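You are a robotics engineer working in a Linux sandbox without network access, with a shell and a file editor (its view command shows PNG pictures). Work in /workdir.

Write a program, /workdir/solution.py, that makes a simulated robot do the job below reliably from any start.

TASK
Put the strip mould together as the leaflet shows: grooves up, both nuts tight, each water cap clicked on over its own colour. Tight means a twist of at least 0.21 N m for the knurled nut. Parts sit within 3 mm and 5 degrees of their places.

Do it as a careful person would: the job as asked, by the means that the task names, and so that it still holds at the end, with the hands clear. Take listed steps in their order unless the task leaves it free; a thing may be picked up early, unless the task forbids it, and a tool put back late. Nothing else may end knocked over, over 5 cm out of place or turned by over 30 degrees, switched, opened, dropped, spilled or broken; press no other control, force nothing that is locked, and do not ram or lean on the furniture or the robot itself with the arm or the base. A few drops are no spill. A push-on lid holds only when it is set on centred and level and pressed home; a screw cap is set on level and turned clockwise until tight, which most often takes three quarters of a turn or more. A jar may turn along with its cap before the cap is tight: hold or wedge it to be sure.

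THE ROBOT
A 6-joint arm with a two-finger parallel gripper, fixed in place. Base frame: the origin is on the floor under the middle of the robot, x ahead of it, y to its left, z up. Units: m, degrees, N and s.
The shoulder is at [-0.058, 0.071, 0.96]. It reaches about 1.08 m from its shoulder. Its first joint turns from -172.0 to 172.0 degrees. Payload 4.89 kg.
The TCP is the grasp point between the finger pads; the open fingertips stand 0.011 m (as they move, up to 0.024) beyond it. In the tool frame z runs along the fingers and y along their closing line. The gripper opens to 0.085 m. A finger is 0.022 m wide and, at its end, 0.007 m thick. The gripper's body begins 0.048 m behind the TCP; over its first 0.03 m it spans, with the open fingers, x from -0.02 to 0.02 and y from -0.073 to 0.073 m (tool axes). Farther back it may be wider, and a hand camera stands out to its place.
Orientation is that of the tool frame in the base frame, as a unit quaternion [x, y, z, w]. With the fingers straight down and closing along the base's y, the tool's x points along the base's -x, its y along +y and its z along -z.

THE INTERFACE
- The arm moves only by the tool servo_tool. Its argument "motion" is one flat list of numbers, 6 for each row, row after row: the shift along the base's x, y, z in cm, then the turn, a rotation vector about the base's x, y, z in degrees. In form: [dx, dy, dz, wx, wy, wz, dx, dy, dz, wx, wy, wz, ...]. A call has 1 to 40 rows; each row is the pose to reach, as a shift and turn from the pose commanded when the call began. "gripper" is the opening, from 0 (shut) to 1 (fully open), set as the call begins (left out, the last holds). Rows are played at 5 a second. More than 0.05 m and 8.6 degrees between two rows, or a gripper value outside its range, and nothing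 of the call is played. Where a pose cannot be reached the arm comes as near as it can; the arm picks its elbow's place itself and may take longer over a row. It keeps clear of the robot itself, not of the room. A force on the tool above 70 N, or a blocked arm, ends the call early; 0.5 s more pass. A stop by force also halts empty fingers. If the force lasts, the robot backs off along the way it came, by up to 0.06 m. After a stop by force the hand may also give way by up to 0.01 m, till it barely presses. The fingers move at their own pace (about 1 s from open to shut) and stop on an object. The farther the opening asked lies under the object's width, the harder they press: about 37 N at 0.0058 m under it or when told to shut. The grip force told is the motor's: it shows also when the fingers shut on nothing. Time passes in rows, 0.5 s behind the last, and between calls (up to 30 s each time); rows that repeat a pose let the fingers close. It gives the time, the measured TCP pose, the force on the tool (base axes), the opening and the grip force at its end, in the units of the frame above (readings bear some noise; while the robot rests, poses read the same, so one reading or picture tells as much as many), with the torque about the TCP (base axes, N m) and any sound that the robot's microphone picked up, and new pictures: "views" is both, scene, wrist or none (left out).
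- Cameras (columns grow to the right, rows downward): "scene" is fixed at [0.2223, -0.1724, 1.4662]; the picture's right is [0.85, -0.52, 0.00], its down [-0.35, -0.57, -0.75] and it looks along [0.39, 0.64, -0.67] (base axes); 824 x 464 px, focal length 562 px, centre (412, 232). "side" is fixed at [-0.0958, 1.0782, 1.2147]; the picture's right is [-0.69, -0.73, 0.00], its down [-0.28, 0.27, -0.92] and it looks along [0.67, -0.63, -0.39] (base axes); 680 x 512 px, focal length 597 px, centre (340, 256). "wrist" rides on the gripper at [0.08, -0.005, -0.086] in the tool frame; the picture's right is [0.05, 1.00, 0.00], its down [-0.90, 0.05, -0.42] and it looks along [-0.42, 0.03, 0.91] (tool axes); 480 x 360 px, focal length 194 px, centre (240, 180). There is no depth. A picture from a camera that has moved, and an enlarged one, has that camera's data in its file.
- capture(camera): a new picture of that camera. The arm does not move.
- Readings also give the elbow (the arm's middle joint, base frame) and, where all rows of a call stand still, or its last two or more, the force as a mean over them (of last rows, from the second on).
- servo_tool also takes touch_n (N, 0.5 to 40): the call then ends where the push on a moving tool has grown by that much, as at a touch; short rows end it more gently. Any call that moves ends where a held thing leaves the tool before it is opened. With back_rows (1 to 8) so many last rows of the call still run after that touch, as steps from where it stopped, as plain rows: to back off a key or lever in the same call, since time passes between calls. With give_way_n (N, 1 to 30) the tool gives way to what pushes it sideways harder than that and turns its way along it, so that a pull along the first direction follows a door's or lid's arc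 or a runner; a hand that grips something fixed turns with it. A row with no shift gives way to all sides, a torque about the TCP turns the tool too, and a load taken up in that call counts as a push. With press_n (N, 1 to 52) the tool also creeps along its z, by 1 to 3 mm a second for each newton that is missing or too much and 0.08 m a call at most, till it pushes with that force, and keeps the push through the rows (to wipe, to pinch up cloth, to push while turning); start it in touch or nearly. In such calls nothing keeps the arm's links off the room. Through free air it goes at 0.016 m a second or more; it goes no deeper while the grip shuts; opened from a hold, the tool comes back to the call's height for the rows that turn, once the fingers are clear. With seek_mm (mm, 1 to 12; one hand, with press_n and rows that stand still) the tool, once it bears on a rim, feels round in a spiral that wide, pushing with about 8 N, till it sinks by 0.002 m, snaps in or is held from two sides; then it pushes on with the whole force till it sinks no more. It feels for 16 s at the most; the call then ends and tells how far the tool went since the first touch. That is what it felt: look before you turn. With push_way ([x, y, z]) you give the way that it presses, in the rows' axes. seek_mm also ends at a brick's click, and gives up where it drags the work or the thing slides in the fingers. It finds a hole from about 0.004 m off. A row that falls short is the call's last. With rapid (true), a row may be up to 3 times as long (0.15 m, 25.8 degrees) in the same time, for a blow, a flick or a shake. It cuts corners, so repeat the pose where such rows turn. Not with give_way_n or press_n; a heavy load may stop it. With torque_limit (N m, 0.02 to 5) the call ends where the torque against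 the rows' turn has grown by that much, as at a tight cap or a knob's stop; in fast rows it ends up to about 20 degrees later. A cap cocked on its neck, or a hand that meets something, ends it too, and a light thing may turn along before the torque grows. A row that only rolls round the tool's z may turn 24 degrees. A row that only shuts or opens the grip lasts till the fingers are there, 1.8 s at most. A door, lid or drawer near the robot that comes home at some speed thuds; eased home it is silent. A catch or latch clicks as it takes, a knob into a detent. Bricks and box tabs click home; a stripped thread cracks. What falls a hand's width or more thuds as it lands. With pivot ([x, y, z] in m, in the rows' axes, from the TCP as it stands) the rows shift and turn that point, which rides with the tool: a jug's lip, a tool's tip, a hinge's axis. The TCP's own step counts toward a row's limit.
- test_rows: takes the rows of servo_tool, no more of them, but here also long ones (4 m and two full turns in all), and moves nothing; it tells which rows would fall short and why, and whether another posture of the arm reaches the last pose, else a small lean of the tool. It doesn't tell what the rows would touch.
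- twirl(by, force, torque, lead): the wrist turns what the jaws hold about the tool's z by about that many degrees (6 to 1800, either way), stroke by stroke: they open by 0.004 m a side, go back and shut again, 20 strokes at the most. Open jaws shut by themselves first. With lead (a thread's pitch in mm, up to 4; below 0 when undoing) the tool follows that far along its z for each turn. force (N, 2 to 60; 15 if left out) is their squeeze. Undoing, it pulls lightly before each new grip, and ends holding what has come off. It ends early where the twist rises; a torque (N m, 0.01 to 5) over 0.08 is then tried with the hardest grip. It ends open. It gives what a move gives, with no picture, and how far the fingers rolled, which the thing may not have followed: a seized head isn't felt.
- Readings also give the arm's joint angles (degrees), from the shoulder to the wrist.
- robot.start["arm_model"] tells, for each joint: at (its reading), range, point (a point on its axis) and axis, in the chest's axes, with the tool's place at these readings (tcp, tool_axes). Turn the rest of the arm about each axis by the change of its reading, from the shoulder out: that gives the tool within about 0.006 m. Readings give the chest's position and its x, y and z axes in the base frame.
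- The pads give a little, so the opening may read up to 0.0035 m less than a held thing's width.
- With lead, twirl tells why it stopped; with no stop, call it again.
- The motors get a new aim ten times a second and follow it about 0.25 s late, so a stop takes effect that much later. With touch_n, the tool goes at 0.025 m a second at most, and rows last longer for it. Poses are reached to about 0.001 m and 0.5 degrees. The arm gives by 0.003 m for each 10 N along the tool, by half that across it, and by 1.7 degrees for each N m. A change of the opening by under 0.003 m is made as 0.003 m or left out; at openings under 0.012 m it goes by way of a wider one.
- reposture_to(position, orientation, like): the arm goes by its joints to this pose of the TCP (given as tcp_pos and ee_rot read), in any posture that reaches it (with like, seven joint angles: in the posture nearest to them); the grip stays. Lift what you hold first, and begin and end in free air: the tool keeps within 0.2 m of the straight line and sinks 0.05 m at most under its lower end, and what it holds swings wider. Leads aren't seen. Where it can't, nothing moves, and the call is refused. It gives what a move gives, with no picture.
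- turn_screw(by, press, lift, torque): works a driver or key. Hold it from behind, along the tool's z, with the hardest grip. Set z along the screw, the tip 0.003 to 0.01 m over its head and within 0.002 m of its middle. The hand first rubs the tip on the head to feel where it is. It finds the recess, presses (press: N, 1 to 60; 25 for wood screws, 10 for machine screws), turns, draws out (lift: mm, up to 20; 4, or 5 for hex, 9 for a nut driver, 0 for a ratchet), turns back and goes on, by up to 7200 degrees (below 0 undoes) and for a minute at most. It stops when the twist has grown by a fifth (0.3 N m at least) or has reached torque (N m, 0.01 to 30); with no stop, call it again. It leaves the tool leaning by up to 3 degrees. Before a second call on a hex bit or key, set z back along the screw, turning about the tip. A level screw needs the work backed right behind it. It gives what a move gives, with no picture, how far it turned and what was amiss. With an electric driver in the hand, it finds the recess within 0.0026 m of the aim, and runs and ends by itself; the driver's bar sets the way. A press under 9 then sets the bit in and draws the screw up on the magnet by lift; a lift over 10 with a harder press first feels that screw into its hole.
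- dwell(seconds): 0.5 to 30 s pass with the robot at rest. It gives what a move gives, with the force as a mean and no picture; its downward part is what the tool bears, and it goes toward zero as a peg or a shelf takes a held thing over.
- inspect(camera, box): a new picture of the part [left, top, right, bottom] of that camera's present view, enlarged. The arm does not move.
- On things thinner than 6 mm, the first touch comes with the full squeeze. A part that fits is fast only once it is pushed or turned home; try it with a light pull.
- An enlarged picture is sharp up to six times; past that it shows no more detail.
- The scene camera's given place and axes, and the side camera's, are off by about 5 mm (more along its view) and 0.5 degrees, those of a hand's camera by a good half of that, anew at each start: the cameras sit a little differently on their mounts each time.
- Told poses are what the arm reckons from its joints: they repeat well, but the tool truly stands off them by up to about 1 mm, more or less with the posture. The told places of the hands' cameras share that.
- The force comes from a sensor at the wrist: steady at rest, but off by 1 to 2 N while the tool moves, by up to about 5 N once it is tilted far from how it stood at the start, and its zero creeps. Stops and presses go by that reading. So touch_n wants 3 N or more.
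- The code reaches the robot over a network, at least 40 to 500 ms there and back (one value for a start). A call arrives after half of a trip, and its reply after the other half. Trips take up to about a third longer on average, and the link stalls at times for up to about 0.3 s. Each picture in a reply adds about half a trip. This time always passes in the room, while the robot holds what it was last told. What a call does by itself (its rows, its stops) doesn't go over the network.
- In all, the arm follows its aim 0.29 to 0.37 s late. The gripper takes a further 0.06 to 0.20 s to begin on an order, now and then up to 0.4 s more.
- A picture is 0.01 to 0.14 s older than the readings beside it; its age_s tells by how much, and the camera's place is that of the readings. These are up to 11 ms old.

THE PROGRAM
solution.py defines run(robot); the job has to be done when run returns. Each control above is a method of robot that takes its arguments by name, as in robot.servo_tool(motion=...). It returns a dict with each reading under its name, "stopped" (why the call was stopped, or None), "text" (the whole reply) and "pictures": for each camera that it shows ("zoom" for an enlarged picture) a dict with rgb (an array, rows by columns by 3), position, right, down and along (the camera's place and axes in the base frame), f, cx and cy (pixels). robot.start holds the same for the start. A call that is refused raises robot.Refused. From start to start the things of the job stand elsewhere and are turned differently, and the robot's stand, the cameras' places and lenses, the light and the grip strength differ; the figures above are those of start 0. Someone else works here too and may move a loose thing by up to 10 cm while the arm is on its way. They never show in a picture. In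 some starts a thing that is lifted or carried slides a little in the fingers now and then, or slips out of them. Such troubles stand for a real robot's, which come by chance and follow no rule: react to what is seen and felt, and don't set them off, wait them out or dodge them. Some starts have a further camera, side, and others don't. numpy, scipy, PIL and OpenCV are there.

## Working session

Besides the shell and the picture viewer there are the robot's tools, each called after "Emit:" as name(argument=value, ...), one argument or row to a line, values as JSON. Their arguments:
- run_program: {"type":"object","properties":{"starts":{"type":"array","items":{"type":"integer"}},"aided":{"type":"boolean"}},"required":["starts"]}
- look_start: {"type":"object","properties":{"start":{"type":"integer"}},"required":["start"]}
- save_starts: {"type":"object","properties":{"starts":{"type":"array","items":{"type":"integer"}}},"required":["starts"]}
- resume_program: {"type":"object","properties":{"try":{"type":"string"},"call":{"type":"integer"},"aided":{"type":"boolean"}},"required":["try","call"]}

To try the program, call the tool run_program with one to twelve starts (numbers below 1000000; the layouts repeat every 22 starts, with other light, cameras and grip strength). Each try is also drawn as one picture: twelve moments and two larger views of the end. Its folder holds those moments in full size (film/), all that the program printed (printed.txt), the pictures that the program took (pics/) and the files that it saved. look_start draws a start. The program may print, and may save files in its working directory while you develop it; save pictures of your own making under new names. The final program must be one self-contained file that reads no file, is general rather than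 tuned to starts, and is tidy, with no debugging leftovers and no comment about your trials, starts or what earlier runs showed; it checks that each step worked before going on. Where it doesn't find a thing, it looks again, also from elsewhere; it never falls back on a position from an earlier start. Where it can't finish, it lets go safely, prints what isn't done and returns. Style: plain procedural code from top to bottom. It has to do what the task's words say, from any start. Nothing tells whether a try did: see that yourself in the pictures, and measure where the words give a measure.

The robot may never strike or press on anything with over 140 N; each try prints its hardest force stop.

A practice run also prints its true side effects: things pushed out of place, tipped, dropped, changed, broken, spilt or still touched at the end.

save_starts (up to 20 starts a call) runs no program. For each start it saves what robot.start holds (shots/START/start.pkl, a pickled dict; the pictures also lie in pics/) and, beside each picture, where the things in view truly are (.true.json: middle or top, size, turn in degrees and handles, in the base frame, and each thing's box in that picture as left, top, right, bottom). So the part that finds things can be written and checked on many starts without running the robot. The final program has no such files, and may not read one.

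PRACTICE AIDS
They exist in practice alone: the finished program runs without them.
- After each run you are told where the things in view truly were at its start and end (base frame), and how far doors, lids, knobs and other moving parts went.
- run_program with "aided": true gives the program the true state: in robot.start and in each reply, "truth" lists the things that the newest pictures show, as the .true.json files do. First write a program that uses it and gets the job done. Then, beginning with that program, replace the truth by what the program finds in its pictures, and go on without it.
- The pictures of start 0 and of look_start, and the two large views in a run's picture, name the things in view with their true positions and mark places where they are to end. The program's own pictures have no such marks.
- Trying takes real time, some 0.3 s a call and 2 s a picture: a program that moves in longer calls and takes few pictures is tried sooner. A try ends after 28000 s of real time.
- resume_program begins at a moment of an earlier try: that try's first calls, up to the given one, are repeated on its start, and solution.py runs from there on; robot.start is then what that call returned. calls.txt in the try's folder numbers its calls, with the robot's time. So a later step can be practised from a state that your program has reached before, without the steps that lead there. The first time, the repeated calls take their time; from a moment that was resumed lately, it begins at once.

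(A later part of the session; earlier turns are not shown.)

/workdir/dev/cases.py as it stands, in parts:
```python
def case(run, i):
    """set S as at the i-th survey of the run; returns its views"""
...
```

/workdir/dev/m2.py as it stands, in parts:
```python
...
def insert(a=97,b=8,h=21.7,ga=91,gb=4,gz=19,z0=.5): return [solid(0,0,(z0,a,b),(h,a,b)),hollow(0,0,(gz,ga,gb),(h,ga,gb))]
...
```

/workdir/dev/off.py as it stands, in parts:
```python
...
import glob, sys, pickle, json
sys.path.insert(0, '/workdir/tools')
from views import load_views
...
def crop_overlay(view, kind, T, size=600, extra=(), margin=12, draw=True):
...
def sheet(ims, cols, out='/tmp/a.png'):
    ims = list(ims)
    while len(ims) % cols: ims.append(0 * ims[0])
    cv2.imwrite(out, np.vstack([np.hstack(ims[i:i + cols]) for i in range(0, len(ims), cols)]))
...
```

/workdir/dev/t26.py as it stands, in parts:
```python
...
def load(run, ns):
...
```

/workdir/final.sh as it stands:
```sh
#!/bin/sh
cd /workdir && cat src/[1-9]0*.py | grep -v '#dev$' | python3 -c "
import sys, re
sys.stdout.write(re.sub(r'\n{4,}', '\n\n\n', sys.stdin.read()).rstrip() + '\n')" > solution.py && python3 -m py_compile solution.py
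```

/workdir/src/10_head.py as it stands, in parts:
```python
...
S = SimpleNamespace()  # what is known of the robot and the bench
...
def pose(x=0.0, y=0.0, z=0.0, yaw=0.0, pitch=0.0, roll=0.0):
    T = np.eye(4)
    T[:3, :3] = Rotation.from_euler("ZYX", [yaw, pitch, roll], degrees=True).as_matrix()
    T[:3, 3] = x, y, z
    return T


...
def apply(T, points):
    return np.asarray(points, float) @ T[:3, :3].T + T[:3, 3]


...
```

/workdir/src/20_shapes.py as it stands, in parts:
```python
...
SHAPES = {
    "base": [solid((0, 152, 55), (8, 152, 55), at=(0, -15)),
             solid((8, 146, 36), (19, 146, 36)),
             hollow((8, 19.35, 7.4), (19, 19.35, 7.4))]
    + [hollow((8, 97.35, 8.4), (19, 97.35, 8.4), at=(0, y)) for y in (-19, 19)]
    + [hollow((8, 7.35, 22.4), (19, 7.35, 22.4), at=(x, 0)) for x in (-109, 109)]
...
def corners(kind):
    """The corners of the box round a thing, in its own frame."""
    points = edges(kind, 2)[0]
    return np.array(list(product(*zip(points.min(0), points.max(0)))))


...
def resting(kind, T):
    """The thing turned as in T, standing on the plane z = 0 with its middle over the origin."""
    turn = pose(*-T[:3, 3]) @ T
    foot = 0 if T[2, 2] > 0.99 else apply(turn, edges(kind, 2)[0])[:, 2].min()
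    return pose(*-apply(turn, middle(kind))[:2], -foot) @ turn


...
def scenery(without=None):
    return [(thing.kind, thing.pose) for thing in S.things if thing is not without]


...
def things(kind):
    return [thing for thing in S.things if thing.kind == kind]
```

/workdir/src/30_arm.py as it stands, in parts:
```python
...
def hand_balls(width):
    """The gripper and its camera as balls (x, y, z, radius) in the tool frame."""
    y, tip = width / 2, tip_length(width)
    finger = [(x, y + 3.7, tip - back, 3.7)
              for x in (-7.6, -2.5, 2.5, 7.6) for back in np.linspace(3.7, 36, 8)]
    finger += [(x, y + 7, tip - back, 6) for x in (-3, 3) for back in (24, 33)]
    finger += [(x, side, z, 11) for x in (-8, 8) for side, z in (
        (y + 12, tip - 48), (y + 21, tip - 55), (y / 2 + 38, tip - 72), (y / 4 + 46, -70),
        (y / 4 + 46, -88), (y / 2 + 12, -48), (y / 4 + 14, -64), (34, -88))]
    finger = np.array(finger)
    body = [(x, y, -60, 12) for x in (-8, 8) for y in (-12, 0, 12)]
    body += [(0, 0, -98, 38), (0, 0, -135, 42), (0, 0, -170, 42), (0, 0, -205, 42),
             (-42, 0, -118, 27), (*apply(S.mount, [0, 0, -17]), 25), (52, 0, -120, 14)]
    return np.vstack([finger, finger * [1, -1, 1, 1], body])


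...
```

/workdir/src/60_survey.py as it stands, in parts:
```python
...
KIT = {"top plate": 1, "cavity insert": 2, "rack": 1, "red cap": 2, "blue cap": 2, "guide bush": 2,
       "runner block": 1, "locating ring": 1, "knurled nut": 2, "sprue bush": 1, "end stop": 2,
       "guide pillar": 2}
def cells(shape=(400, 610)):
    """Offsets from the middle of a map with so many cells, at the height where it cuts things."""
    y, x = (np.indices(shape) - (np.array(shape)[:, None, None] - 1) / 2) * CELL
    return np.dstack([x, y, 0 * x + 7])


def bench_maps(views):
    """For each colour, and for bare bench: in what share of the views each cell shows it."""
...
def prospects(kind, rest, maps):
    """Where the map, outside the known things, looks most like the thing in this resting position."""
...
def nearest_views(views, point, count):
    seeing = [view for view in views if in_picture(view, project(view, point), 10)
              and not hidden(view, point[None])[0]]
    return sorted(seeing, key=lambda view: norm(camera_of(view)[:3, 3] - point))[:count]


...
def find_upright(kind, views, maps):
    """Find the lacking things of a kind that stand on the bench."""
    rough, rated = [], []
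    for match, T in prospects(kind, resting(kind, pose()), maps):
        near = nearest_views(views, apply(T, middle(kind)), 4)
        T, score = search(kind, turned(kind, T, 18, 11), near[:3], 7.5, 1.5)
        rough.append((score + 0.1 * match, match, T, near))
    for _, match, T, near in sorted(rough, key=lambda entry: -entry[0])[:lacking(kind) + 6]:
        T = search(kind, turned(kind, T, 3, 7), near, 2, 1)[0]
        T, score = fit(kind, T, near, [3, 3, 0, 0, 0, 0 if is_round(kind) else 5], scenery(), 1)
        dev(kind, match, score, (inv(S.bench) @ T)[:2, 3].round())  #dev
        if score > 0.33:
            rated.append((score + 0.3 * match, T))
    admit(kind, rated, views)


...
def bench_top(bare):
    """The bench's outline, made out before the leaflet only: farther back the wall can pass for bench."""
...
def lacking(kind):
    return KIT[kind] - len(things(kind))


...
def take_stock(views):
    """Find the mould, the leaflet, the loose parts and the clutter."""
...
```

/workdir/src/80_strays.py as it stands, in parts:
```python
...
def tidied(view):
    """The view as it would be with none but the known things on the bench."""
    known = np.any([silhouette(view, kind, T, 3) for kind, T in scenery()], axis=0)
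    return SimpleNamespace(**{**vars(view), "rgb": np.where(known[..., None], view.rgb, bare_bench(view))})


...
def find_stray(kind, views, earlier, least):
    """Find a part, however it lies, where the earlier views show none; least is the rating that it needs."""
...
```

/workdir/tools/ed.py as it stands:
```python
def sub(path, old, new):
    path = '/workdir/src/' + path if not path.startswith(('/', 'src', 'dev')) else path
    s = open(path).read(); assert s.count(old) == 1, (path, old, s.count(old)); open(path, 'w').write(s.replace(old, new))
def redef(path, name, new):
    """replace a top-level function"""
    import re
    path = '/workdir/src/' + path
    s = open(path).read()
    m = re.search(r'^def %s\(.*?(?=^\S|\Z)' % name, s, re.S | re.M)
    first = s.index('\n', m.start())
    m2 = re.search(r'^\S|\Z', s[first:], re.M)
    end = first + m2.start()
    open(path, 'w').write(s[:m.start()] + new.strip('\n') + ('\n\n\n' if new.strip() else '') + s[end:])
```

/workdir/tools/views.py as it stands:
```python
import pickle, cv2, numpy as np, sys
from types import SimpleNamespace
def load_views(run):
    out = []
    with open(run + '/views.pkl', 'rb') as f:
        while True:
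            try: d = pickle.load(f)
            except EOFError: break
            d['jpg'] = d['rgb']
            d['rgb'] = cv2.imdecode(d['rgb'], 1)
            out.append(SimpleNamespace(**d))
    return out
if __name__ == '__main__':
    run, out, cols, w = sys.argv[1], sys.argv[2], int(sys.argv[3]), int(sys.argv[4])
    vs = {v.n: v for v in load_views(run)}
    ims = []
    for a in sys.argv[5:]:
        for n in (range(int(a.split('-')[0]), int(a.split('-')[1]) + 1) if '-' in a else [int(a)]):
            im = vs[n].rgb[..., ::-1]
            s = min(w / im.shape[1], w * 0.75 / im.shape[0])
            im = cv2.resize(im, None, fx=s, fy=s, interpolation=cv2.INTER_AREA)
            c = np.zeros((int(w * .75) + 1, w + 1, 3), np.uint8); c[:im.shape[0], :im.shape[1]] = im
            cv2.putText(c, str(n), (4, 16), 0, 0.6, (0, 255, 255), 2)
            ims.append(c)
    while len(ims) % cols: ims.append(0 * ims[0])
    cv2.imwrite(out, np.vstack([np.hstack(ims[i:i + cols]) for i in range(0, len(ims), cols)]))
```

```bash
cd /workdir && cat > dev/t37.py <<'E'
exec(open('/workdir/dev/off.py').read()); exec(open('/workdir/dev/cases.py').read())
run = '034_start100'
views = case(run, 0)
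d, sh = pickle.load(open('/workdir/runs/' + run + '/stock.pkl', 'rb')); S.things = d['things']; S.base = d['base']
maps = bench_maps(views); S.top = bench_top(maps['bare'])
at = apply(S.bench, [346, -235, 0])
ims = [crop_overlay(v, 'knurled nut', pose(*at), 400, margin=110, draw=False) for v in nearest_views(views, at, 2)]
i, j = int(-235 / 2 + 199.5), int(346 / 2 + 304.5)
ims += [cv2.cvtColor(cv2.resize((maps[n][i - 50:i + 50, j - 50:j + 50][:, ::-1] * 255).astype(np.uint8), (400, 400), interpolation=0), cv2.COLOR_GRAY2BGR) for n in ('plain',)]
sheet(ims, 3)
P = prospects('knurled nut', resting('knurled nut', pose()), maps)
print(len(P), [(round(m, 2), (inv(S.bench) @ T)[:2, 3].round()) for m, T in P if norm(T[:2, 3] - at[:2]) < 40])
def close_ups(thing): return nearest_views(views, thing.pose[:3, 3], 4)[2:]
S.handled = None
find_stray('knurled nut', views, [tidied(v) for v in views], 1.15)
E
python3 dev/t37.py
```

```text
58 [(np.float32(0.46), array([ 335., -233.])), (np.float32(0.19), array([ 357., -239.]))]
   lump knurled nut 0.846 0.188 [-527.9  -90.5    7. ] [ 0. -0. -1.] False
   lump knurled nut 0.842 0.191 [-446.8   30.2    7. ] [-0. -0. -1.] False
   lump knurled nut 0.822 0.236 [-443.9   27.    14.2] [-0.54  0.26  0.8 ] False
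   lump knurled nut 0.817 0.305 [-517.1   -5.8   14.2] [-0.1  1.  -0. ] False
   STRAY knurled nut 0.817 0.305 [-517.1   -5.8   14.2] [-0.1  1.  -0. ] True
   STRAY knurled nut 0.822 0.236 [-443.9   27.    14.2] [-0.54  0.26  0.8 ] False
```

View /tmp/a.png

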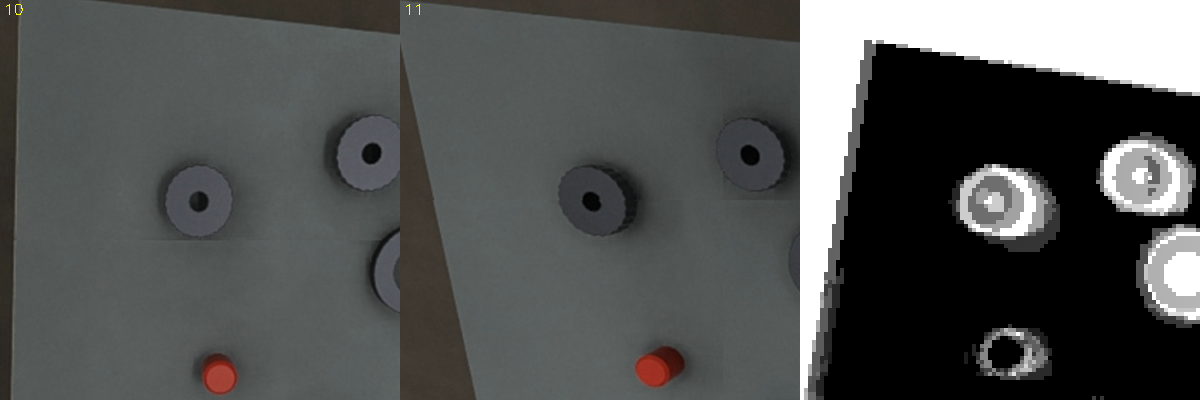

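```bash
cd /workdir && python3 - <<'E'
import sys; sys.path.insert(0,'/workdir/tools')
from ed import *
if 'near[:3], 7.5, 1.5)' in open('/workdir/src/60_survey.py').read():
    sub('60_survey.py', 'near[:3], 7.5, 1.5)', 'near[:3], 13.5, 1.5)')
E
cat > dev/t38.py <<'E'
"""replay the first stock and compare with the recorded one"""
exec(open('/workdir/dev/off.py').read()); exec(open('/workdir/dev/cases.py').read())
def dev(*a): pass
for k in sys.argv[1:]:
    run = sorted(glob.glob(f'/workdir/runs/0*_start{k}'))[0].split('/')[-1]
    views = case(run, 0); old = S.first_scenery
    S.first_views, S.first_scenery, S.steps, S.in_vain = [], [], [], 0
    t0 = time.time(); take_stock(views)
    f = lambda L: [(kk, (inv(S.base) @ T)[:2, 3].round()) for kk, T in L]
    def diff(A, B): return [(a, T) for a, T in A if not any(a == b and norm(T[:3, 3] - U[:3, 3]) < 2 for b, U in B)]
    print(run, '%.0f s' % (time.time() - t0), 'lacking', {kind: lacking(kind) for kind in KIT if lacking(kind)}, 'new', f(diff(scenery(), old)), 'gone', f(diff(old, scenery())), 'off top', [kk for kk, T in scenery() if S.top.find_simplex(T[:2, 3]) < 0], flush=True)
E
(python3 dev/t38.py $(seq 90 101) > /tmp/p1.txt 2>&1 &) ; timeout 560 python3 dev/t38.py $(seq 102 113) > /tmp/p2.txt 2>&1; sleep 10; cat /tmp/p1.txt /tmp/p2.txt | cut -c1-220
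```

```text
034_start90 44 s lacking {} new [] gone [] off top []
034_start91 43 s lacking {} new [] gone [] off top []
034_start92 38 s lacking {} new [] gone [] off top []
034_start93 40 s lacking {} new [] gone [] off top []
034_start94 46 s lacking {} new [] gone [] off top ['red cap']
034_start95 38 s lacking {} new [] gone [] off top []
034_start96 44 s lacking {} new [] gone [] off top []
034_start97 43 s lacking {} new [] gone [] off top []
034_start98 44 s lacking {} new [] gone [] off top []
034_start99 42 s lacking {} new [] gone [] off top []
034_start100 43 s lacking {} new [('knurled nut', array([ 306., -235.]))] gone [] off top []
034_start101 50 s lacking {} new [] gone [] off top []
035_start102 45 s lacking {} new [] gone [] off top []
035_start103 44 s lacking {} new [] gone [] off top ['rack', 'red cap', 'red cap', 'blue cap', 'guide bush', 'guide bush', 'locating ring', 'knurled nut', 'knurled nut', 'sprue bush', 'guide pillar', 'guide pillar']
035_start104 42 s lacking {} new [] gone [] off top []
035_start105 39 s lacking {} new [] gone [] off top []
035_start106 38 s lacking {} new [('leaflet', array([31., 72.]))] gone [('leaflet', array([31., 70.]))] off top []
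035_start107 39 s lacking {} new [] gone [] off top []
035_start108 41 s lacking {} new [] gone [] off top ['cavity insert', 'rack', 'red cap', 'blue cap', 'guide bush', 'guide bush', 'runner block', 'locating ring', 'knurled nut', 'knurled nut', 'sprue bush', 'end stop', 'g
035_start109 45 s lacking {} new [('leaflet', array([39., 72.]))] gone [('leaflet', array([37., 71.]))] off top []
035_start110 43 s lacking {} new [] gone [] off top []
035_start111 44 s lacking {} new [] gone [] off top []
035_start112 46 s lacking {} new [] gone [] off top []
035_start113 45 s lacking {} new [('leaflet', array([-22.,  73.]))] gone [('leaflet', array([-22.,  71.]))] off top []
```

```bash
cd /workdir && python3 - <<'E'
import sys; sys.path.insert(0,'/workdir/tools')
from ed import *
redef('60_survey.py', 'bench_top', '''def bench_top(bare):
    """The bench's outline, made out before the leaflet only: farther back the wall can pass for bench."""
    card = things("leaflet")[0].pose @ pose(roll=25)
    points = apply(inv(card) @ S.bench, cells())
    patches = ndimage.label(ndimage.binary_erosion(bare > 0.8, iterations=3) & (points[..., 1] < -60))[0]
    points = points[(patches > 0) & (np.bincount(patches.ravel())[patches] > 1000)][::7]
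    return Delaunay(apply(card, np.vstack([points, points * [1, 0, 1] + [0, 200, 0]]))[:, :2])
''')
E
cat > dev/t35.py <<'E'
exec(open('/workdir/dev/off.py').read())
ims = []
for k in range(92, 114):
    d, sh = pickle.load(open(glob.glob(f'/workdir/runs/03[45]_start{k}')[0] + '/stock.pkl', 'rb'))
    S.__dict__.clear(); S.__dict__.update(d); SHAPES['leaflet'] = sh['leaflet']
    bare = np.load(f'/tmp/bare{k}.npy')
    inside = bench_top(bare).find_simplex(apply(S.bench, cells())[..., :2]) >= 0
    im = cv2.cvtColor((bare * 200).astype(np.uint8), cv2.COLOR_GRAY2BGR); im[..., 2] = np.where(inside, 255, im[..., 2])
    ims.append(cv2.copyMakeBorder(cv2.resize(im[::-1], None, fx=0.45, fy=0.45, interpolation=cv2.INTER_AREA), 2, 2, 2, 2, cv2.BORDER_CONSTANT, value=(0, 255, 0)))
sheet(ims, 5)
E
python3 dev/t35.py
```

```text
(no output)
```

View /tmp/a.png

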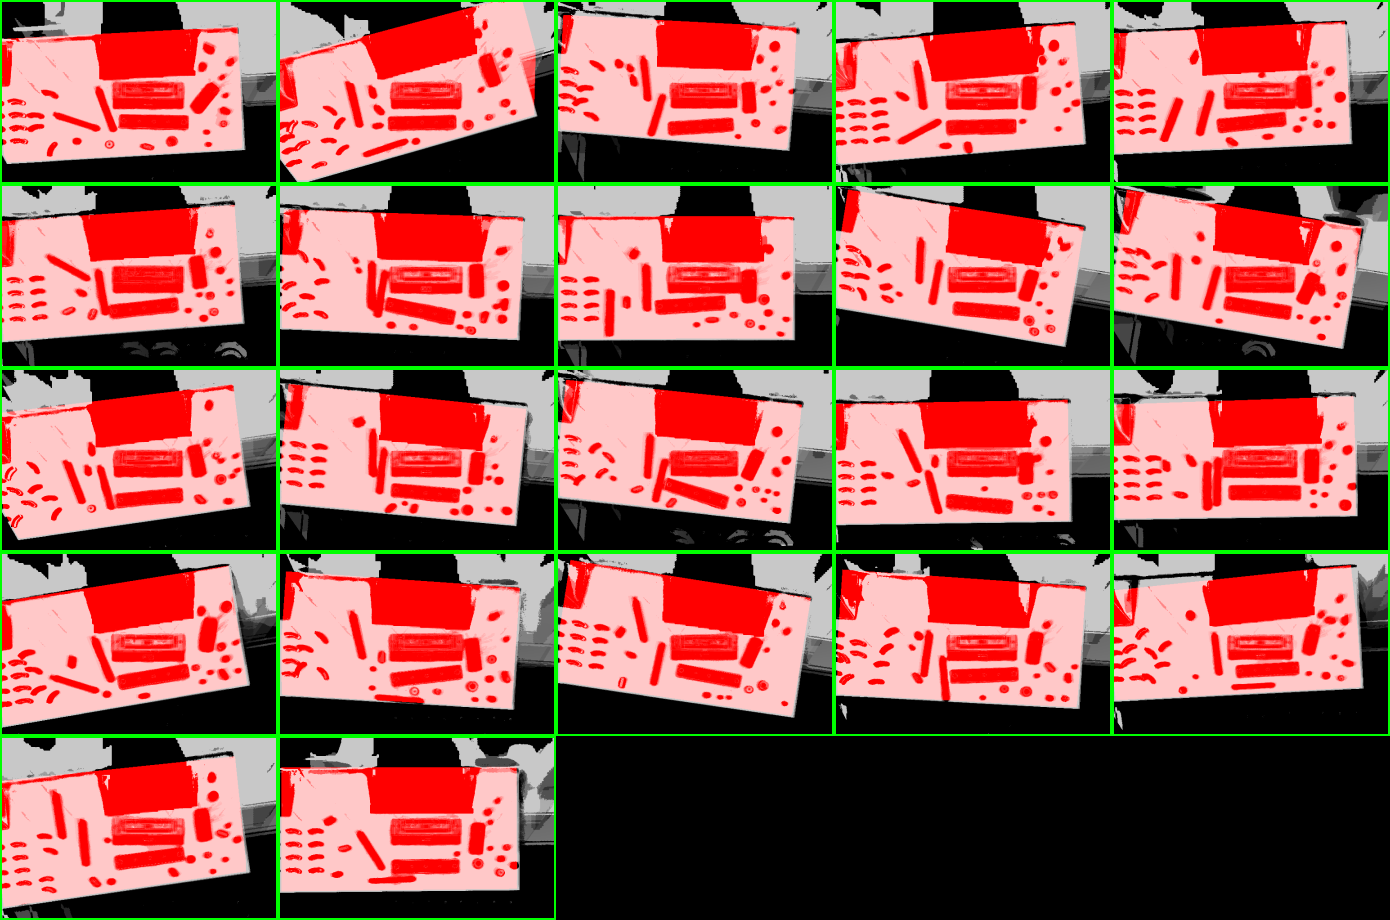

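```bash
cd /workdir && python3 - <<'E'
import sys; sys.path.insert(0,'/workdir/tools')
from ed import *
sub('60_survey.py', '''    points = points[(patches > 0) & (np.bincount(patches.ravel())[patches] > 1000)][::7]
''', '''    wide = (patches > 0) & (np.bincount(patches.ravel())[patches] > 1000)
    points = np.vstack([points[wide][::7], apply(inv(card) @ S.base, corners("base"))])
''')
sub('30_arm.py', '''    finger += [(x, y + 7, tip - back, 6)''', '''    finger += [(x, y + out, tip - back, 1.5) for x in (-9.6, 9.6) for out in (1.4, 5.8) for back in (1.5, 8)]
    finger += [(x, y + 7, tip - back, 6)''')
E
(timeout 570 python3 dev/t36.py $(seq 92 101) > /tmp/p1.txt 2>&1 &) ; timeout 560 python3 dev/t36.py $(seq 102 113) > /tmp/p2.txt 2>&1; sleep 10; cat /tmp/p1.txt /tmp/p2.txt | grep -v -E " time [0-9]\.|plan |None 4 " | cut -c1-150
```

```text
LAYOUT 4
  rows 1861
LAYOUT 5
    bring cavity insert awkward_grips False 40.0 [-0.  7.  1. 16.  0.  0.] 4 -141.18 [-318.  -58.] [-201. -175.] [0. 0. 1.] [-0. -0.  1.]
  rows 2193
LAYOUT 6
   guide bush time 10.7
  rows 2190
LAYOUT 7
  rows 2157
LAYOUT 8
    bring cavity insert awkward_grips False 24.0 [-0.  3.  0.  8.  0.  0.] 4 -100.64 [-394. -125.] [-313. -127.] [0. 0. 1.] [0. 0. 1.]
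    bring end stop canted_grips False 40.95 [ -2.  -9.   2. -21.   5.  -3.] 2 75.49 [-292.  151.] [-217.    1.] [0. 0. 1.] [ 0. -0.  1.]
   end stop time 16.7
  rows 2047
LAYOUT 9
  rows 1819
LAYOUT 10
  rows 1854
LAYOUT 11
  rows 2028
LAYOUT 12
  TROUBLE knurled nut [60.  0.] no knurled nut is found ['put_in']
  rows 2109
LAYOUT 13
  rows 1841
LAYOUT 14
    bring end stop awkward_grips False 40.0 [  1.   6.   1.  10.   0. -11.] 4 -141.04 [-252.   46.] [-169.  -95.] [0. 0. 1.] [ 0. -0.  1.]
  rows 2269
LAYOUT 15
  rows 1921
LAYOUT 16
  rows 1825
LAYOUT 17
  rows 2095
LAYOUT 18
  rows 2083
LAYOUT 19
  rows 2091
LAYOUT 20
  rows 1829
LAYOUT 21
  rows 2047
LAYOUT 0
  rows 2139
LAYOUT 1
    bring locating ring awkward_grips False 48.0 None 2 9.03 [-311.  132.] [-217.    2.] [0. 0. 1.] [ 0. -0.  1.]
  rows 1922
LAYOUT 2
    bring cavity insert awkward_grips False 32.0 [-0.  9.  1. 16.  0.  0.] 4 -143.98 [-396.   54.] [-281.  -63.] [0. 0. 1.] [-0. -0.  1.]
  rows 1960
LAYOUT 3
  rows 1899
```

```bash
cd /workdir && cp -r src src_bak_036 && ./final.sh && wc -l solution.py && grep -n -i -E "dev|DEV|pickle|open\(" solution.py; python3 -m pyflakes solution.py 2>&1 | head
```

```text
1806 solution.py
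python3.13: No module named pyflakes
```

Emit:
run_program(
  starts=[114,115,116,117,118,119,120,121,122,123,124],
)

```text
start 114: the program ran to its end; ended at 984 s after 533 calls; force stops 0; side effects: none; picture: runs/036_start114/film.png
truly, at the start (base frame, m): mould base middle [0.764, 0.403, 0.772], turned -94.0 degrees; guide pillar middle [0.732, 0.152, 0.776], turned -100.0 degrees; cavity insert middle [0.715, 0.595, 0.754], turned 16.0 degrees; end stop middle [0.536, 0.424, 0.754], turned 162.0 degrees; guide bush middle [0.883, 0.027, 0.753], turned 162.0 degrees; guide pillar middle [0.765, 0.12, 0.776], turned -170.0 degrees; cavity insert middle [0.67, 0.728, 0.754], turned -113.0 degrees; end stop middle [0.949, 0.119, 0.754], turned -28.0 degrees; guide bush middle [0.586, 0.735, 0.753], turned -96.0 degrees; runner block middle [0.668, 0.068, 0.754], turned -120.0 degrees; top plate middle [0.645, 0.387, 0.749], turned 84.0 degrees; sprue bush middle [0.612, 0.079, 0.754], turned 75.0 degrees; locating ring middle [0.553, 0.311, 0.747], turned 76.0 degrees; knurled nut middle [0.872, 0.153, 0.751], turned -166.0 degrees; knurled nut middle [0.56, 0.592, 0.751], turned 114.0 degrees; blue water cap middle [0.526, 0.153, 0.752], turned 166.0 degrees
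truly, at the end (base frame, m): mould base middle [0.764, 0.403, 0.772], turned -94.0 degrees; guide pillar middle [0.79, 0.535, 0.78], turned -75.0 degrees; cavity insert middle [0.799, 0.401, 0.762], turned 85.0 degrees; end stop middle [0.771, 0.291, 0.762], turned -95.0 degrees; guide bush middle [0.789, 0.534, 0.785], turned -169.0 degrees; guide pillar middle [0.769, 0.269, 0.78], turned -160.0 degrees; cavity insert middle [0.76, 0.403, 0.762], turned -94.0 degrees; end stop middle [0.788, 0.513, 0.762], turned 86.0 degrees; guide bush middle [0.769, 0.269, 0.785], turned -125.0 degrees; runner block middle [0.779, 0.402, 0.762], turned -94.0 degrees; top plate middle [0.779, 0.402, 0.78], turned 86.0 degrees; sprue bush middle [0.779, 0.402, 0.786], turned 105.0 degrees; locating ring middle [0.779, 0.402, 0.79], turned 76.0 degrees; knurled nut middle [0.774, 0.339, 0.793], turned -95.0 degrees; knurled nut middle [0.784, 0.465, 0.793], turned 72.0 degrees; blue water cap middle [0.718, 0.35, 0.771], turned -180.0 degrees
The mould is put together.

start 115: the program ran to its end; ended at 1668 s after 1040 calls; force stops 0; side effects: none; picture: runs/036_start115/film.png
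truly, at the start (base frame, m): mould base middle [0.707, 0.506, 0.777], turned -99.0 degrees; guide pillar middle [0.771, 0.207, 0.781], turned 58.0 degrees; cavity insert middle [0.505, 0.72, 0.759], turned 99.0 degrees; end stop middle [0.758, 0.739, 0.759], turned 97.0 degrees; guide pillar middle [0.816, 0.215, 0.781], turned -32.0 degrees; cavity insert middle [0.715, 0.826, 0.759], turned -175.0 degrees; end stop middle [0.676, 0.722, 0.759], turned 126.0 degrees; guide bush middle [0.513, 0.582, 0.758], turned -162.0 degrees; runner block middle [0.607, 0.739, 0.759], turned 91.0 degrees; top plate middle [0.59, 0.542, 0.754], turned 82.0 degrees; sprue bush middle [0.567, 0.244, 0.759], turned 69.0 degrees; locating ring middle [0.548, 0.34, 0.753], turned -134.0 degrees; knurled nut middle [0.838, 0.117, 0.756], turned 116.0 degrees; knurled nut middle [0.618, 0.161, 0.756], turned 116.0 degrees; blue water cap middle [0.571, 0.134, 0.758], turned -50.0 degrees; blue water cap middle [0.771, 0.145, 0.758], turned -103.0 degrees
truly, at the end (base frame, m): mould base middle [0.707, 0.506, 0.777], turned -99.0 degrees; guide pillar middle [0.701, 0.374, 0.785], turned 69.0 degrees; cavity insert middle [0.741, 0.5, 0.767], turned -99.0 degrees; end stop middle [0.705, 0.395, 0.767], turned 81.0 degrees; guide bush middle [0.701, 0.374, 0.79], turned -149.0 degrees; guide pillar middle [0.743, 0.632, 0.785], turned -6.0 degrees; cavity insert middle [0.703, 0.506, 0.767], turned -99.0 degrees; end stop middle [0.739, 0.611, 0.767], turned -99.0 degrees; guide bush middle [0.742, 0.632, 0.79], turned -162.0 degrees; runner block middle [0.722, 0.503, 0.767], turned 81.0 degrees; top plate middle [0.722, 0.503, 0.784], turned 81.0 degrees; sprue bush middle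 [0.722, 0.503, 0.791], turned 83.0 degrees; locating ring middle [0.722, 0.503, 0.795], turned -119.0 degrees; knurled nut middle [0.712, 0.442, 0.798], turned 3.0 degrees; knurled nut middle [0.732, 0.565, 0.798], turned 23.0 degrees; blue water cap middle [0.658, 0.458, 0.776], turned -50.0 degrees
Setback: the runner block is not where it was
Setback: the cavity insert has slipped out of the fingers
Setback: the end stop has slipped out of the fingers
Setback: the end stop has slipped out of the fingers
Setback: the knurled nut has slipped out of the fingers
The mould is put together.

start 116: the program ran to its end; ended at 1406 s after 800 calls; force stops 0; side effects: none; picture: runs/036_start116/film.png
truly, at the start (base frame, m): mould base middle [0.67, 0.382, 0.774], turned -84.0 degrees; guide pillar middle [0.681, 0.182, 0.778], turned 117.0 degrees; cavity insert middle [0.558, 0.58, 0.758], turned -11.0 degrees; end stop middle [0.7, 0.7, 0.758], turned 112.0 degrees; guide bush middle [0.752, 0.722, 0.757], turned 5.0 degrees; guide pillar middle [0.723, 0.19, 0.778], turned -59.0 degrees; cavity insert middle [0.711, 0.647, 0.758], turned 13.0 degrees; end stop middle [0.555, 0.025, 0.758], turned -148.0 degrees; guide bush middle [0.855, 0.152, 0.757], turned -45.0 degrees; runner block middle [0.726, 0.113, 0.758], turned -64.0 degrees; top plate middle [0.53, 0.38, 0.753], turned 100.0 degrees; sprue bush middle [0.762, 0.054, 0.758], turned 131.0 degrees; locating ring middle [0.925, 0.091, 0.751], turned 63.0 degrees; knurled nut middle [0.572, 0.139, 0.754], turned 166.0 degrees; knurled nut middle [0.768, 0.774, 0.754], turned 132.0 degrees; blue water cap middle [0.505, 0.211, 0.756], turned -126.0 degrees
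truly, at the end (base frame, m): mould base middle [0.67, 0.382, 0.774], turned -84.0 degrees; guide pillar middle [0.699, 0.259, 0.782], turned 70.0 degrees; cavity insert middle [0.703, 0.385, 0.765], turned 96.0 degrees; end stop middle [0.697, 0.279, 0.765], turned 96.0 degrees; guide bush middle [0.699, 0.259, 0.786], turned -24.0 degrees; guide pillar middle [0.671, 0.507, 0.782], turned -34.0 degrees; cavity insert middle [0.667, 0.381, 0.765], turned 96.0 degrees; end stop middle [0.673, 0.487, 0.765], turned 97.0 degrees; guide bush middle [0.671, 0.507, 0.786], turned 54.0 degrees; runner block middle [0.685, 0.383, 0.765], turned -84.0 degrees; top plate middle [0.685, 0.383, 0.781], turned 96.0 degrees; sprue bush middle [0.685, 0.383, 0.787], turned 167.0 degrees; locating ring middle [0.684, 0.383, 0.792], turned 96.0 degrees; knurled nut middle [0.678, 0.442, 0.794], turned 16.0 degrees; knurled nut middle [0.691, 0.324, 0.794], turned -35.0 degrees; blue water cap middle [0.62, 0.482, 0.773], turned -126.0 degrees
Setback: the end stop is not where it was
Setback: no guide pillar is felt in its place
The mould is put together.

start 117: the program ran to its end; ended at 1238 s after 749 calls; force stops 0; side effects: none; picture: runs/036_start117/film.png
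truly, at the start (base frame, m): mould base middle [0.686, 0.443, 0.761], turned -93.0 degrees; guide pillar middle [0.685, 0.235, 0.765], turned -95.0 degrees; cavity insert middle [0.539, 0.729, 0.743], turned -65.0 degrees; end stop middle [0.459, 0.517, 0.743], turned -81.0 degrees; guide bush middle [0.631, 0.028, 0.742], turned 164.0 degrees; guide pillar middle [0.731, 0.231, 0.765], turned -95.0 degrees; cavity insert middle [0.741, 0.716, 0.743], turned 5.0 degrees; end stop middle [0.7, 0.797, 0.743], turned 148.0 degrees; guide bush middle [0.826, 0.168, 0.742], turned 96.0 degrees; runner block middle [0.471, 0.618, 0.743], turned -95.0 degrees; top plate middle [0.547, 0.454, 0.738], turned -92.0 degrees; sprue bush middle [0.819, 0.076, 0.743], turned -110.0 degrees; locating ring middle [0.894, 0.113, 0.737], turned 43.0 degrees; knurled nut middle [0.874, 0.176, 0.74], turned -5.0 degrees; knurled nut middle [0.688, 0.113, 0.74], turned -126.0 degrees; blue water cap middle [0.602, 0.07, 0.741], turned 4.0 degrees
truly, at the end (base frame, m): mould base middle [0.686, 0.444, 0.761], turned -93.0 degrees; guide pillar middle [0.708, 0.576, 0.769], turned -77.0 degrees; cavity insert middle [0.721, 0.442, 0.751], turned -93.0 degrees; end stop middle [0.707, 0.554, 0.751], turned -93.0 degrees; guide bush middle [0.708, 0.576, 0.774], turned 155.0 degrees; guide pillar middle [0.695, 0.31, 0.769], turned -104.0 degrees; cavity insert middle [0.682, 0.444, 0.751], turned 87.0 degrees; end stop middle [0.696, 0.332, 0.751], turned -93.0 degrees; guide bush middle [0.695, 0.31, 0.774], turned 5.0 degrees; runner block middle [0.702, 0.443, 0.751], turned -93.0 degrees; top plate middle [0.702, 0.443, 0.769], turned -93.0 degrees; sprue bush middle [0.701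, 0.443, 0.775], turned -80.0 degrees; locating ring middle [0.701, 0.443, 0.779], turned 73.0 degrees; knurled nut middle [0.698, 0.379, 0.782], turned -85.0 degrees; knurled nut middle [0.705, 0.506, 0.782], turned 152.0 degrees; blue water cap middle [0.641, 0.389, 0.76], turned 23.0 degrees
Setback: the guide pillar has slipped out of the fingers
Setback: the guide bush has slipped out of the fingers
The mould is put together.

start 118: the program ran to its end; ended at 636 s after 514 calls; force stops 0; side effects: none; picture: runs/036_start118/film.png
truly, at the start (base frame, m): mould base middle [0.625, 0.464, 0.778], turned -88.0 degrees; guide pillar middle [0.646, 0.268, 0.782], turned -86.0 degrees; cavity insert middle [0.536, 0.704, 0.76], turned -14.0 degrees; end stop middle [0.414, 0.583, 0.76], turned -30.0 degrees; guide bush middle [0.481, 0.293, 0.759], turned -15.0 degrees; guide pillar middle [0.691, 0.272, 0.782], turned -86.0 degrees; cavity insert middle [0.502, 0.854, 0.76], turned -19.0 degrees; end stop middle [0.781, 0.76, 0.76], turned 60.0 degrees; guide bush middle [0.503, 0.144, 0.759], turned 43.0 degrees; runner block middle [0.443, 0.422, 0.76], turned -82.0 degrees; top plate middle [0.504, 0.497, 0.755], turned -82.0 degrees; sprue bush middle [0.768, 0.227, 0.76], turned -136.0 degrees; locating ring middle [0.63, 0.105, 0.754], turned -55.0 degrees; knurled nut middle [0.743, 0.156, 0.757], turned 68.0 degrees; knurled nut middle [0.507, 0.202, 0.757], turned -74.0 degrees; blue water cap middle [0.716, 0.458, 0.759], turned 155.0 degrees
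truly, at the end (base frame, m): mould base middle [0.625, 0.464, 0.778], turned -88.0 degrees; guide pillar middle [0.646, 0.268, 0.782], turned -86.0 degrees; cavity insert middle [0.659, 0.465, 0.768], turned 92.0 degrees; end stop middle [0.414, 0.583, 0.76], turned -30.0 degrees; guide bush middle [0.481, 0.293, 0.759], turned -15.0 degrees; guide pillar middle [0.691, 0.272, 0.782], turned -86.0 degrees; cavity insert middle [0.508, 0.872, 0.757], turned -17.0 degrees; end stop middle [0.781, 0.76, 0.76], turned 60.0 degrees; guide bush middle [0.503, 0.144, 0.759], turned 43.0 degrees; runner block middle [0.64, 0.464, 0.768], turned -88.0 degrees; top plate middle [0.504, 0.497, 0.755], turned -82.0 degrees; sprue bush middle [0.768, 0.227, 0.76], turned -136.0 degrees; locating ring middle [0.63, 0.105, 0.754], turned -55.0 degrees; knurled nut middle [0.743, 0.156, 0.757], turned 68.0 degrees; knurled nut middle [0.507, 0.202, 0.757], turned -74.0 degrees; blue water cap middle [0.716, 0.458, 0.759], turned 155.0 degrees
Setback: the cavity insert has slipped out of the fingers
Setback: the cavity insert cannot be gripped
Setback: the cavity insert cannot be gripped
Setback: the cavity insert cannot be gripped
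Setback: the cavity insert cannot be gripped
Not done: cavity insert, end stop, end stop, guide pillar, guide pillar, top plate, guide bush, guide bush, sprue bush, locating ring, knurled nut, knurled nut, blue cap, red cap, blue cap, red cap

start 119: the program ran to its end; ended at 1289 s after 626 calls; force stops 0; side effects: none; picture: runs/036_start119/film.png
truly, at the start (base frame, m): mould base middle [0.652, 0.332, 0.77], turned -99.0 degrees; guide pillar middle [0.646, 0.108, 0.774], turned -91.0 degrees; cavity insert middle [0.629, 0.545, 0.752], turned 0.0 degrees; end stop middle [0.54, 0.601, 0.752], turned 60.0 degrees; guide bush middle [0.639, 0.009, 0.751], turned 96.0 degrees; guide pillar middle [0.692, 0.107, 0.774], turned -91.0 degrees; cavity insert middle [0.758, 0.672, 0.752], turned 52.0 degrees; end stop middle [0.572, 0.704, 0.752], turned -165.0 degrees; guide bush middle [0.442, 0.117, 0.751], turned -100.0 degrees; runner block middle [0.642, 0.635, 0.752], turned -126.0 degrees; top plate middle [0.53, 0.371, 0.747], turned -93.0 degrees; sprue bush middle [0.807, 0.029, 0.752], turned -45.0 degrees; locating ring middle [0.725, 0.014, 0.745], turned 78.0 degrees; knurled nut middle [0.463, 0.067, 0.748], turned 8.0 degrees; knurled nut middle [0.536, 0.072, 0.748], turned -1.0 degrees; blue water cap middle [0.547, 0.119, 0.75], turned -98.0 degrees
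truly, at the end (base frame, m): mould base middle [0.653, 0.332, 0.77], turned -99.0 degrees; guide pillar middle [0.646, 0.2, 0.778], turned -85.0 degrees; cavity insert middle [0.687, 0.327, 0.76], turned 81.0 degrees; end stop middle [0.686, 0.439, 0.76], turned 80.0 degrees; guide bush middle [0.689, 0.46, 0.782], turned 126.0 degrees; guide pillar middle [0.689, 0.46, 0.778], turned -70.0 degrees; cavity insert middle [0.649, 0.333, 0.76], turned 81.0 degrees; end stop middle [0.65, 0.221, 0.76], turned -99.0 degrees; guide bush middle [0.646, 0.2, 0.782], turned -85.0 degrees; runner block middle [0.667, 0.33, 0.76], turned -99.0 degrees; top plate middle [0.668, 0.33, 0.777], turned -99.0 degrees; sprue bush middle [0.668, 0.33, 0.783], turned -15.0 degrees; locating ring middle [0.667, 0.33, 0.788], turned 108.0 degrees; knurled nut middle [0.678, 0.392, 0.791], turned 57.0 degrees; knurled nut middle [0.657, 0.268, 0.791], turned 26.0 degrees; blue water cap middle [0.602, 0.284, 0.769], turned -98.0 degrees
Setback: the fingers met something
The mould is put together.

start 120: the program ran to its end; ended at 1125 s after 642 calls; force stops 0; side effects: none; picture: runs/036_start120/film.png
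truly, at the start (base frame, m): mould base middle [0.619, 0.419, 0.771], turned -83.0 degrees; guide pillar middle [0.641, 0.196, 0.775], turned 35.0 degrees; cavity insert middle [0.529, 0.608, 0.753], turned -2.0 degrees; end stop middle [0.487, 0.139, 0.753], turned -103.0 degrees; guide bush middle [0.398, 0.548, 0.752], turned -140.0 degrees; guide pillar middle [0.687, 0.203, 0.775], turned 45.0 degrees; cavity insert middle [0.561, 0.654, 0.753], turned 7.0 degrees; end stop middle [0.554, 0.058, 0.753], turned 90.0 degrees; guide bush middle [0.488, 0.218, 0.752], turned -64.0 degrees; runner block middle [0.788, 0.102, 0.753], turned 106.0 degrees; top plate middle [0.478, 0.427, 0.748], turned -94.0 degrees; sprue bush middle [0.403, 0.447, 0.753], turned 133.0 degrees; locating ring middle [0.638, 0.072, 0.746], turned -18.0 degrees; knurled nut middle [0.489, 0.059, 0.75], turned -167.0 degrees; knurled nut middle [0.421, 0.19, 0.75], turned -66.0 degrees; blue water cap middle [0.43, 0.242, 0.751], turned -6.0 degrees
truly, at the end (base frame, m): mould base middle [0.619, 0.419, 0.771], turned -83.0 degrees; guide pillar middle [0.653, 0.287, 0.78], turned 33.0 degrees; cavity insert middle [0.615, 0.418, 0.761], turned 97.0 degrees; end stop middle [0.62, 0.533, 0.761], turned -82.0 degrees; guide bush middle [0.653, 0.287, 0.784], turned 174.0 degrees; guide pillar middle [0.617, 0.555, 0.78], turned 73.0 degrees; cavity insert middle [0.654, 0.424, 0.761], turned 97.0 degrees; end stop middle [0.65, 0.308, 0.761], turned -83.0 degrees; guide bush middle [0.617, 0.555, 0.784], turned -35.0 degrees; runner block middle [0.635, 0.421, 0.761], turned 98.0 degrees; top plate middle [0.635, 0.421, 0.779], turned -83.0 degrees; sprue bush middle [0.635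, 0.421, 0.785], turned 118.0 degrees; locating ring middle [0.635, 0.421, 0.79], turned 11.0 degrees; knurled nut middle [0.643, 0.357, 0.793], turned 111.0 degrees; knurled nut middle [0.626, 0.485, 0.793], turned -150.0 degrees; blue water cap middle [0.585, 0.357, 0.77], turned -6.0 degrees
Setback: the cavity insert is not where it was
The mould is put together.

start 121: the program ran to its end; ended at 1263 s after 552 calls; force stops 0; side effects: none; picture: runs/036_start121/film.png
truly, at the start (base frame, m): mould base middle [0.725, 0.336, 0.767], turned -89.0 degrees; guide pillar middle [0.698, 0.134, 0.771], turned -89.0 degrees; cavity insert middle [0.566, 0.752, 0.749], turned 180.0 degrees; end stop middle [0.616, 0.679, 0.749], turned -90.0 degrees; guide bush middle [0.582, 0.048, 0.748], turned -67.0 degrees; guide pillar middle [0.745, 0.135, 0.771], turned -89.0 degrees; cavity insert middle [0.681, 0.59, 0.749], turned 3.0 degrees; end stop middle [0.546, 0.296, 0.749], turned -177.0 degrees; guide bush middle [0.749, -0.029, 0.748], turned -43.0 degrees; runner block middle [0.832, 0.649, 0.749], turned 139.0 degrees; top plate middle [0.611, 0.395, 0.744], turned -85.0 degrees; sprue bush middle [0.57, 0.2, 0.749], turned 158.0 degrees; locating ring middle [0.642, 0.067, 0.743], turned -165.0 degrees; knurled nut middle [0.866, 0.049, 0.746], turned -160.0 degrees; knurled nut middle [0.533, 0.127, 0.746], turned 159.0 degrees; blue water cap middle [0.523, 0.365, 0.747], turned 12.0 degrees
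truly, at the end (base frame, m): mould base middle [0.725, 0.336, 0.767], turned -89.0 degrees; guide pillar middle [0.742, 0.202, 0.775], turned -89.0 degrees; cavity insert middle [0.72, 0.336, 0.757], turned -89.0 degrees; end stop middle [0.742, 0.224, 0.757], turned -89.0 degrees; guide bush middle [0.743, 0.203, 0.78], turned -52.0 degrees; guide pillar middle [0.738, 0.47, 0.775], turned -59.0 degrees; cavity insert middle [0.76, 0.336, 0.757], turned 91.0 degrees; end stop middle [0.738, 0.448, 0.757], turned -89.0 degrees; guide bush middle [0.738, 0.47, 0.78], turned 2.0 degrees; runner block middle [0.74, 0.336, 0.757], turned -89.0 degrees; top plate middle [0.74, 0.336, 0.775], turned -89.0 degrees; sprue bush middle [0.74, 0.336, 0.781], turned 172.0 degrees; locating ring middle [0.74, 0.336, 0.786], turned -105.0 degrees; knurled nut middle [0.741, 0.272, 0.789], turned 149.0 degrees; knurled nut middle [0.739, 0.4, 0.789], turned 102.0 degrees; blue water cap middle [0.68, 0.448, 0.766], turned -3.0 degrees
The mould is put together.

start 122: the program ran to its end; ended at 1091 s after 564 calls; force stops 0; side effects: none; picture: runs/036_start122/film.png
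truly, at the start (base frame, m): mould base middle [0.676, 0.466, 0.759], turned -74.0 degrees; guide pillar middle [0.704, 0.259, 0.763], turned 33.0 degrees; cavity insert middle [0.605, 0.657, 0.742], turned 5.0 degrees; end stop middle [0.478, 0.848, 0.742], turned -10.0 degrees; guide bush middle [0.852, 0.206, 0.741], turned 49.0 degrees; guide pillar middle [0.748, 0.258, 0.763], turned 38.0 degrees; cavity insert middle [0.678, 0.753, 0.742], turned 13.0 degrees; end stop middle [0.527, 0.869, 0.742], turned 26.0 degrees; guide bush middle [0.72, 0.196, 0.741], turned 6.0 degrees; runner block middle [0.913, 0.148, 0.742], turned 117.0 degrees; top plate middle [0.546, 0.408, 0.737], turned -80.0 degrees; sprue bush middle [0.786, 0.158, 0.742], turned -147.0 degrees; locating ring middle [0.555, 0.213, 0.736], turned -11.0 degrees; knurled nut middle [0.514, 0.177, 0.739], turned -87.0 degrees; knurled nut middle [0.546, 0.111, 0.739], turned 45.0 degrees; blue water cap middle [0.512, 0.804, 0.74], turned -60.0 degrees
truly, at the end (base frame, m): mould base middle [0.676, 0.466, 0.759], turned -74.0 degrees; guide pillar middle [0.656, 0.591, 0.767], turned 49.0 degrees; cavity insert middle [0.708, 0.475, 0.75], turned 106.0 degrees; end stop middle [0.661, 0.572, 0.75], turned -74.0 degrees; guide bush middle [0.724, 0.348, 0.771], turned 139.0 degrees; guide pillar middle [0.724, 0.348, 0.767], turned 40.0 degrees; cavity insert middle [0.672, 0.465, 0.75], turned 106.0 degrees; end stop middle [0.718, 0.368, 0.75], turned 106.0 degrees; guide bush middle [0.656, 0.592, 0.771], turned 36.0 degrees; runner block middle [0.69, 0.47, 0.75], turned 106.0 degrees; top plate middle [0.69, 0.47, 0.766], turned -74.0 degrees; sprue bush middle [0.69, 0.47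, 0.772], turned -117.0 degrees; locating ring middle [0.689, 0.47, 0.777], turned 3.0 degrees; knurled nut middle [0.706, 0.412, 0.78], turned -110.0 degrees; knurled nut middle [0.673, 0.528, 0.78], turned 13.0 degrees; blue water cap middle [0.652, 0.404, 0.758], turned -75.0 degrees
The mould is put together.

start 123: the program ran to its end; ended at 1276 s after 719 calls; force stops 0; side effects: none; picture: runs/036_start123/film.png
truly, at the start (base frame, m): mould base middle [0.561, -0.197, 0.766], turned -85.0 degrees; guide pillar middle [0.537, -0.414, 0.77], turned 15.0 degrees; cavity insert middle [0.504, 0.012, 0.749], turned -12.0 degrees; end stop middle [0.535, -0.474, 0.749], turned 103.0 degrees; guide bush middle [0.728, 0.082, 0.748], turned -180.0 degrees; guide pillar middle [0.578, -0.429, 0.77], turned 27.0 degrees; cavity insert middle [0.539, 0.176, 0.749], turned -178.0 degrees; end stop middle [0.631, -0.557, 0.749], turned 74.0 degrees; guide bush middle [0.327, -0.49, 0.748], turned 159.0 degrees; runner block middle [0.398, -0.456, 0.749], turned -52.0 degrees; top plate middle [0.434, -0.198, 0.744], turned -95.0 degrees; sprue bush middle [0.651, -0.442, 0.749], turned 114.0 degrees; locating ring middle [0.737, -0.526, 0.742], turned 70.0 degrees; knurled nut middle [0.625, 0.094, 0.745], turned -169.0 degrees; knurled nut middle [0.516, -0.567, 0.745], turned -175.0 degrees; blue water cap middle [0.413, -0.51, 0.747], turned -86.0 degrees
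truly, at the end (base frame, m): mould base middle [0.561, -0.197, 0.766], turned -85.0 degrees; guide pillar middle [0.586, -0.324, 0.774], turned 25.0 degrees; cavity insert middle [0.557, -0.197, 0.757], turned -85.0 degrees; end stop middle [0.584, -0.304, 0.757], turned 95.0 degrees; guide bush middle [0.586, -0.325, 0.778], turned 155.0 degrees; guide pillar middle [0.565, -0.068, 0.774], turned 52.0 degrees; cavity insert middle [0.594, -0.195, 0.757], turned 95.0 degrees; end stop middle [0.567, -0.089, 0.757], turned 95.0 degrees; guide bush middle [0.565, -0.067, 0.778], turned -156.0 degrees; runner block middle [0.576, -0.196, 0.757], turned -85.0 degrees; top plate middle [0.576, -0.196, 0.773], turned -85.0 degrees; sprue bush middle [0.576, -0.196, 0.779], turned 159.0 degrees; locating ring middle [0.575, -0.196, 0.784], turned 70.0 degrees; knurled nut middle [0.58, -0.257, 0.787], turned -121.0 degrees; knurled nut middle [0.571, -0.135, 0.787], turned 138.0 degrees; blue water cap middle [0.512, -0.092, 0.765], turned -26.0 degrees
Setback: the guide bush has slipped out of the fingers
Setback: the knurled nut has slipped out of the fingers
The mould is put together.

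start 124: the program ran to its end; ended at 1198 s after 576 calls; force stops 0; side effects: none; picture: runs/036_start124/film.png
truly, at the start (base frame, m): mould base middle [0.807, 0.356, 0.775], turned -105.0 degrees; guide pillar middle [0.762, 0.145, 0.779], turned 33.0 degrees; cavity insert middle [0.808, 0.695, 0.757], turned -174.0 degrees; end stop middle [0.931, 0.584, 0.757], turned 77.0 degrees; guide bush middle [0.552, 0.055, 0.756], turned -92.0 degrees; guide pillar middle [0.806, 0.143, 0.779], turned -124.0 degrees; cavity insert middle [0.75, 0.567, 0.757], turned 1.0 degrees; end stop middle [0.593, 0.173, 0.757], turned 124.0 degrees; guide bush middle [0.828, 0.081, 0.756], turned -58.0 degrees; runner block middle [0.845, 0.624, 0.757], turned 170.0 degrees; top plate middle [0.659, 0.39, 0.752], turned -100.0 degrees; sprue bush middle [0.763, 0.056, 0.757], turned -107.0 degrees; locating ring middle [0.655, 0.06, 0.751], turned -91.0 degrees; knurled nut middle [0.988, 0.028, 0.754], turned -62.0 degrees; knurled nut middle [0.678, 0.652, 0.754], turned -131.0 degrees; blue water cap middle [0.675, -0.019, 0.756], turned 149.0 degrees
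truly, at the end (base frame, m): mould base middle [0.807, 0.356, 0.775], turned -105.0 degrees; guide pillar middle [0.789, 0.228, 0.783], turned 36.0 degrees; cavity insert middle [0.803, 0.358, 0.765], turned -105.0 degrees; end stop middle [0.794, 0.249, 0.765], turned 75.0 degrees; guide bush middle [0.789, 0.228, 0.787], turned -61.0 degrees; guide pillar middle [0.855, 0.477, 0.783], turned -91.0 degrees; cavity insert middle [0.84, 0.348, 0.765], turned 75.0 degrees; end stop middle [0.849, 0.457, 0.765], turned -105.0 degrees; guide bush middle [0.855, 0.477, 0.787], turned -43.0 degrees; runner block middle [0.822, 0.352, 0.765], turned -105.0 degrees; top plate middle [0.822, 0.353, 0.782], turned -105.0 degrees; sprue bush middle [0.822, 0.353, 0.788], turned -92.0 degrees; locating ring middle [0.821, 0.353, 0.792], turned -77.0 degrees; knurled nut middle [0.806, 0.293, 0.795], turned -14.0 degrees; knurled nut middle [0.838, 0.412, 0.795], turned -141.0 degrees; blue water cap middle [0.754, 0.314, 0.773], turned 178.0 degrees
The mould is put together.
```

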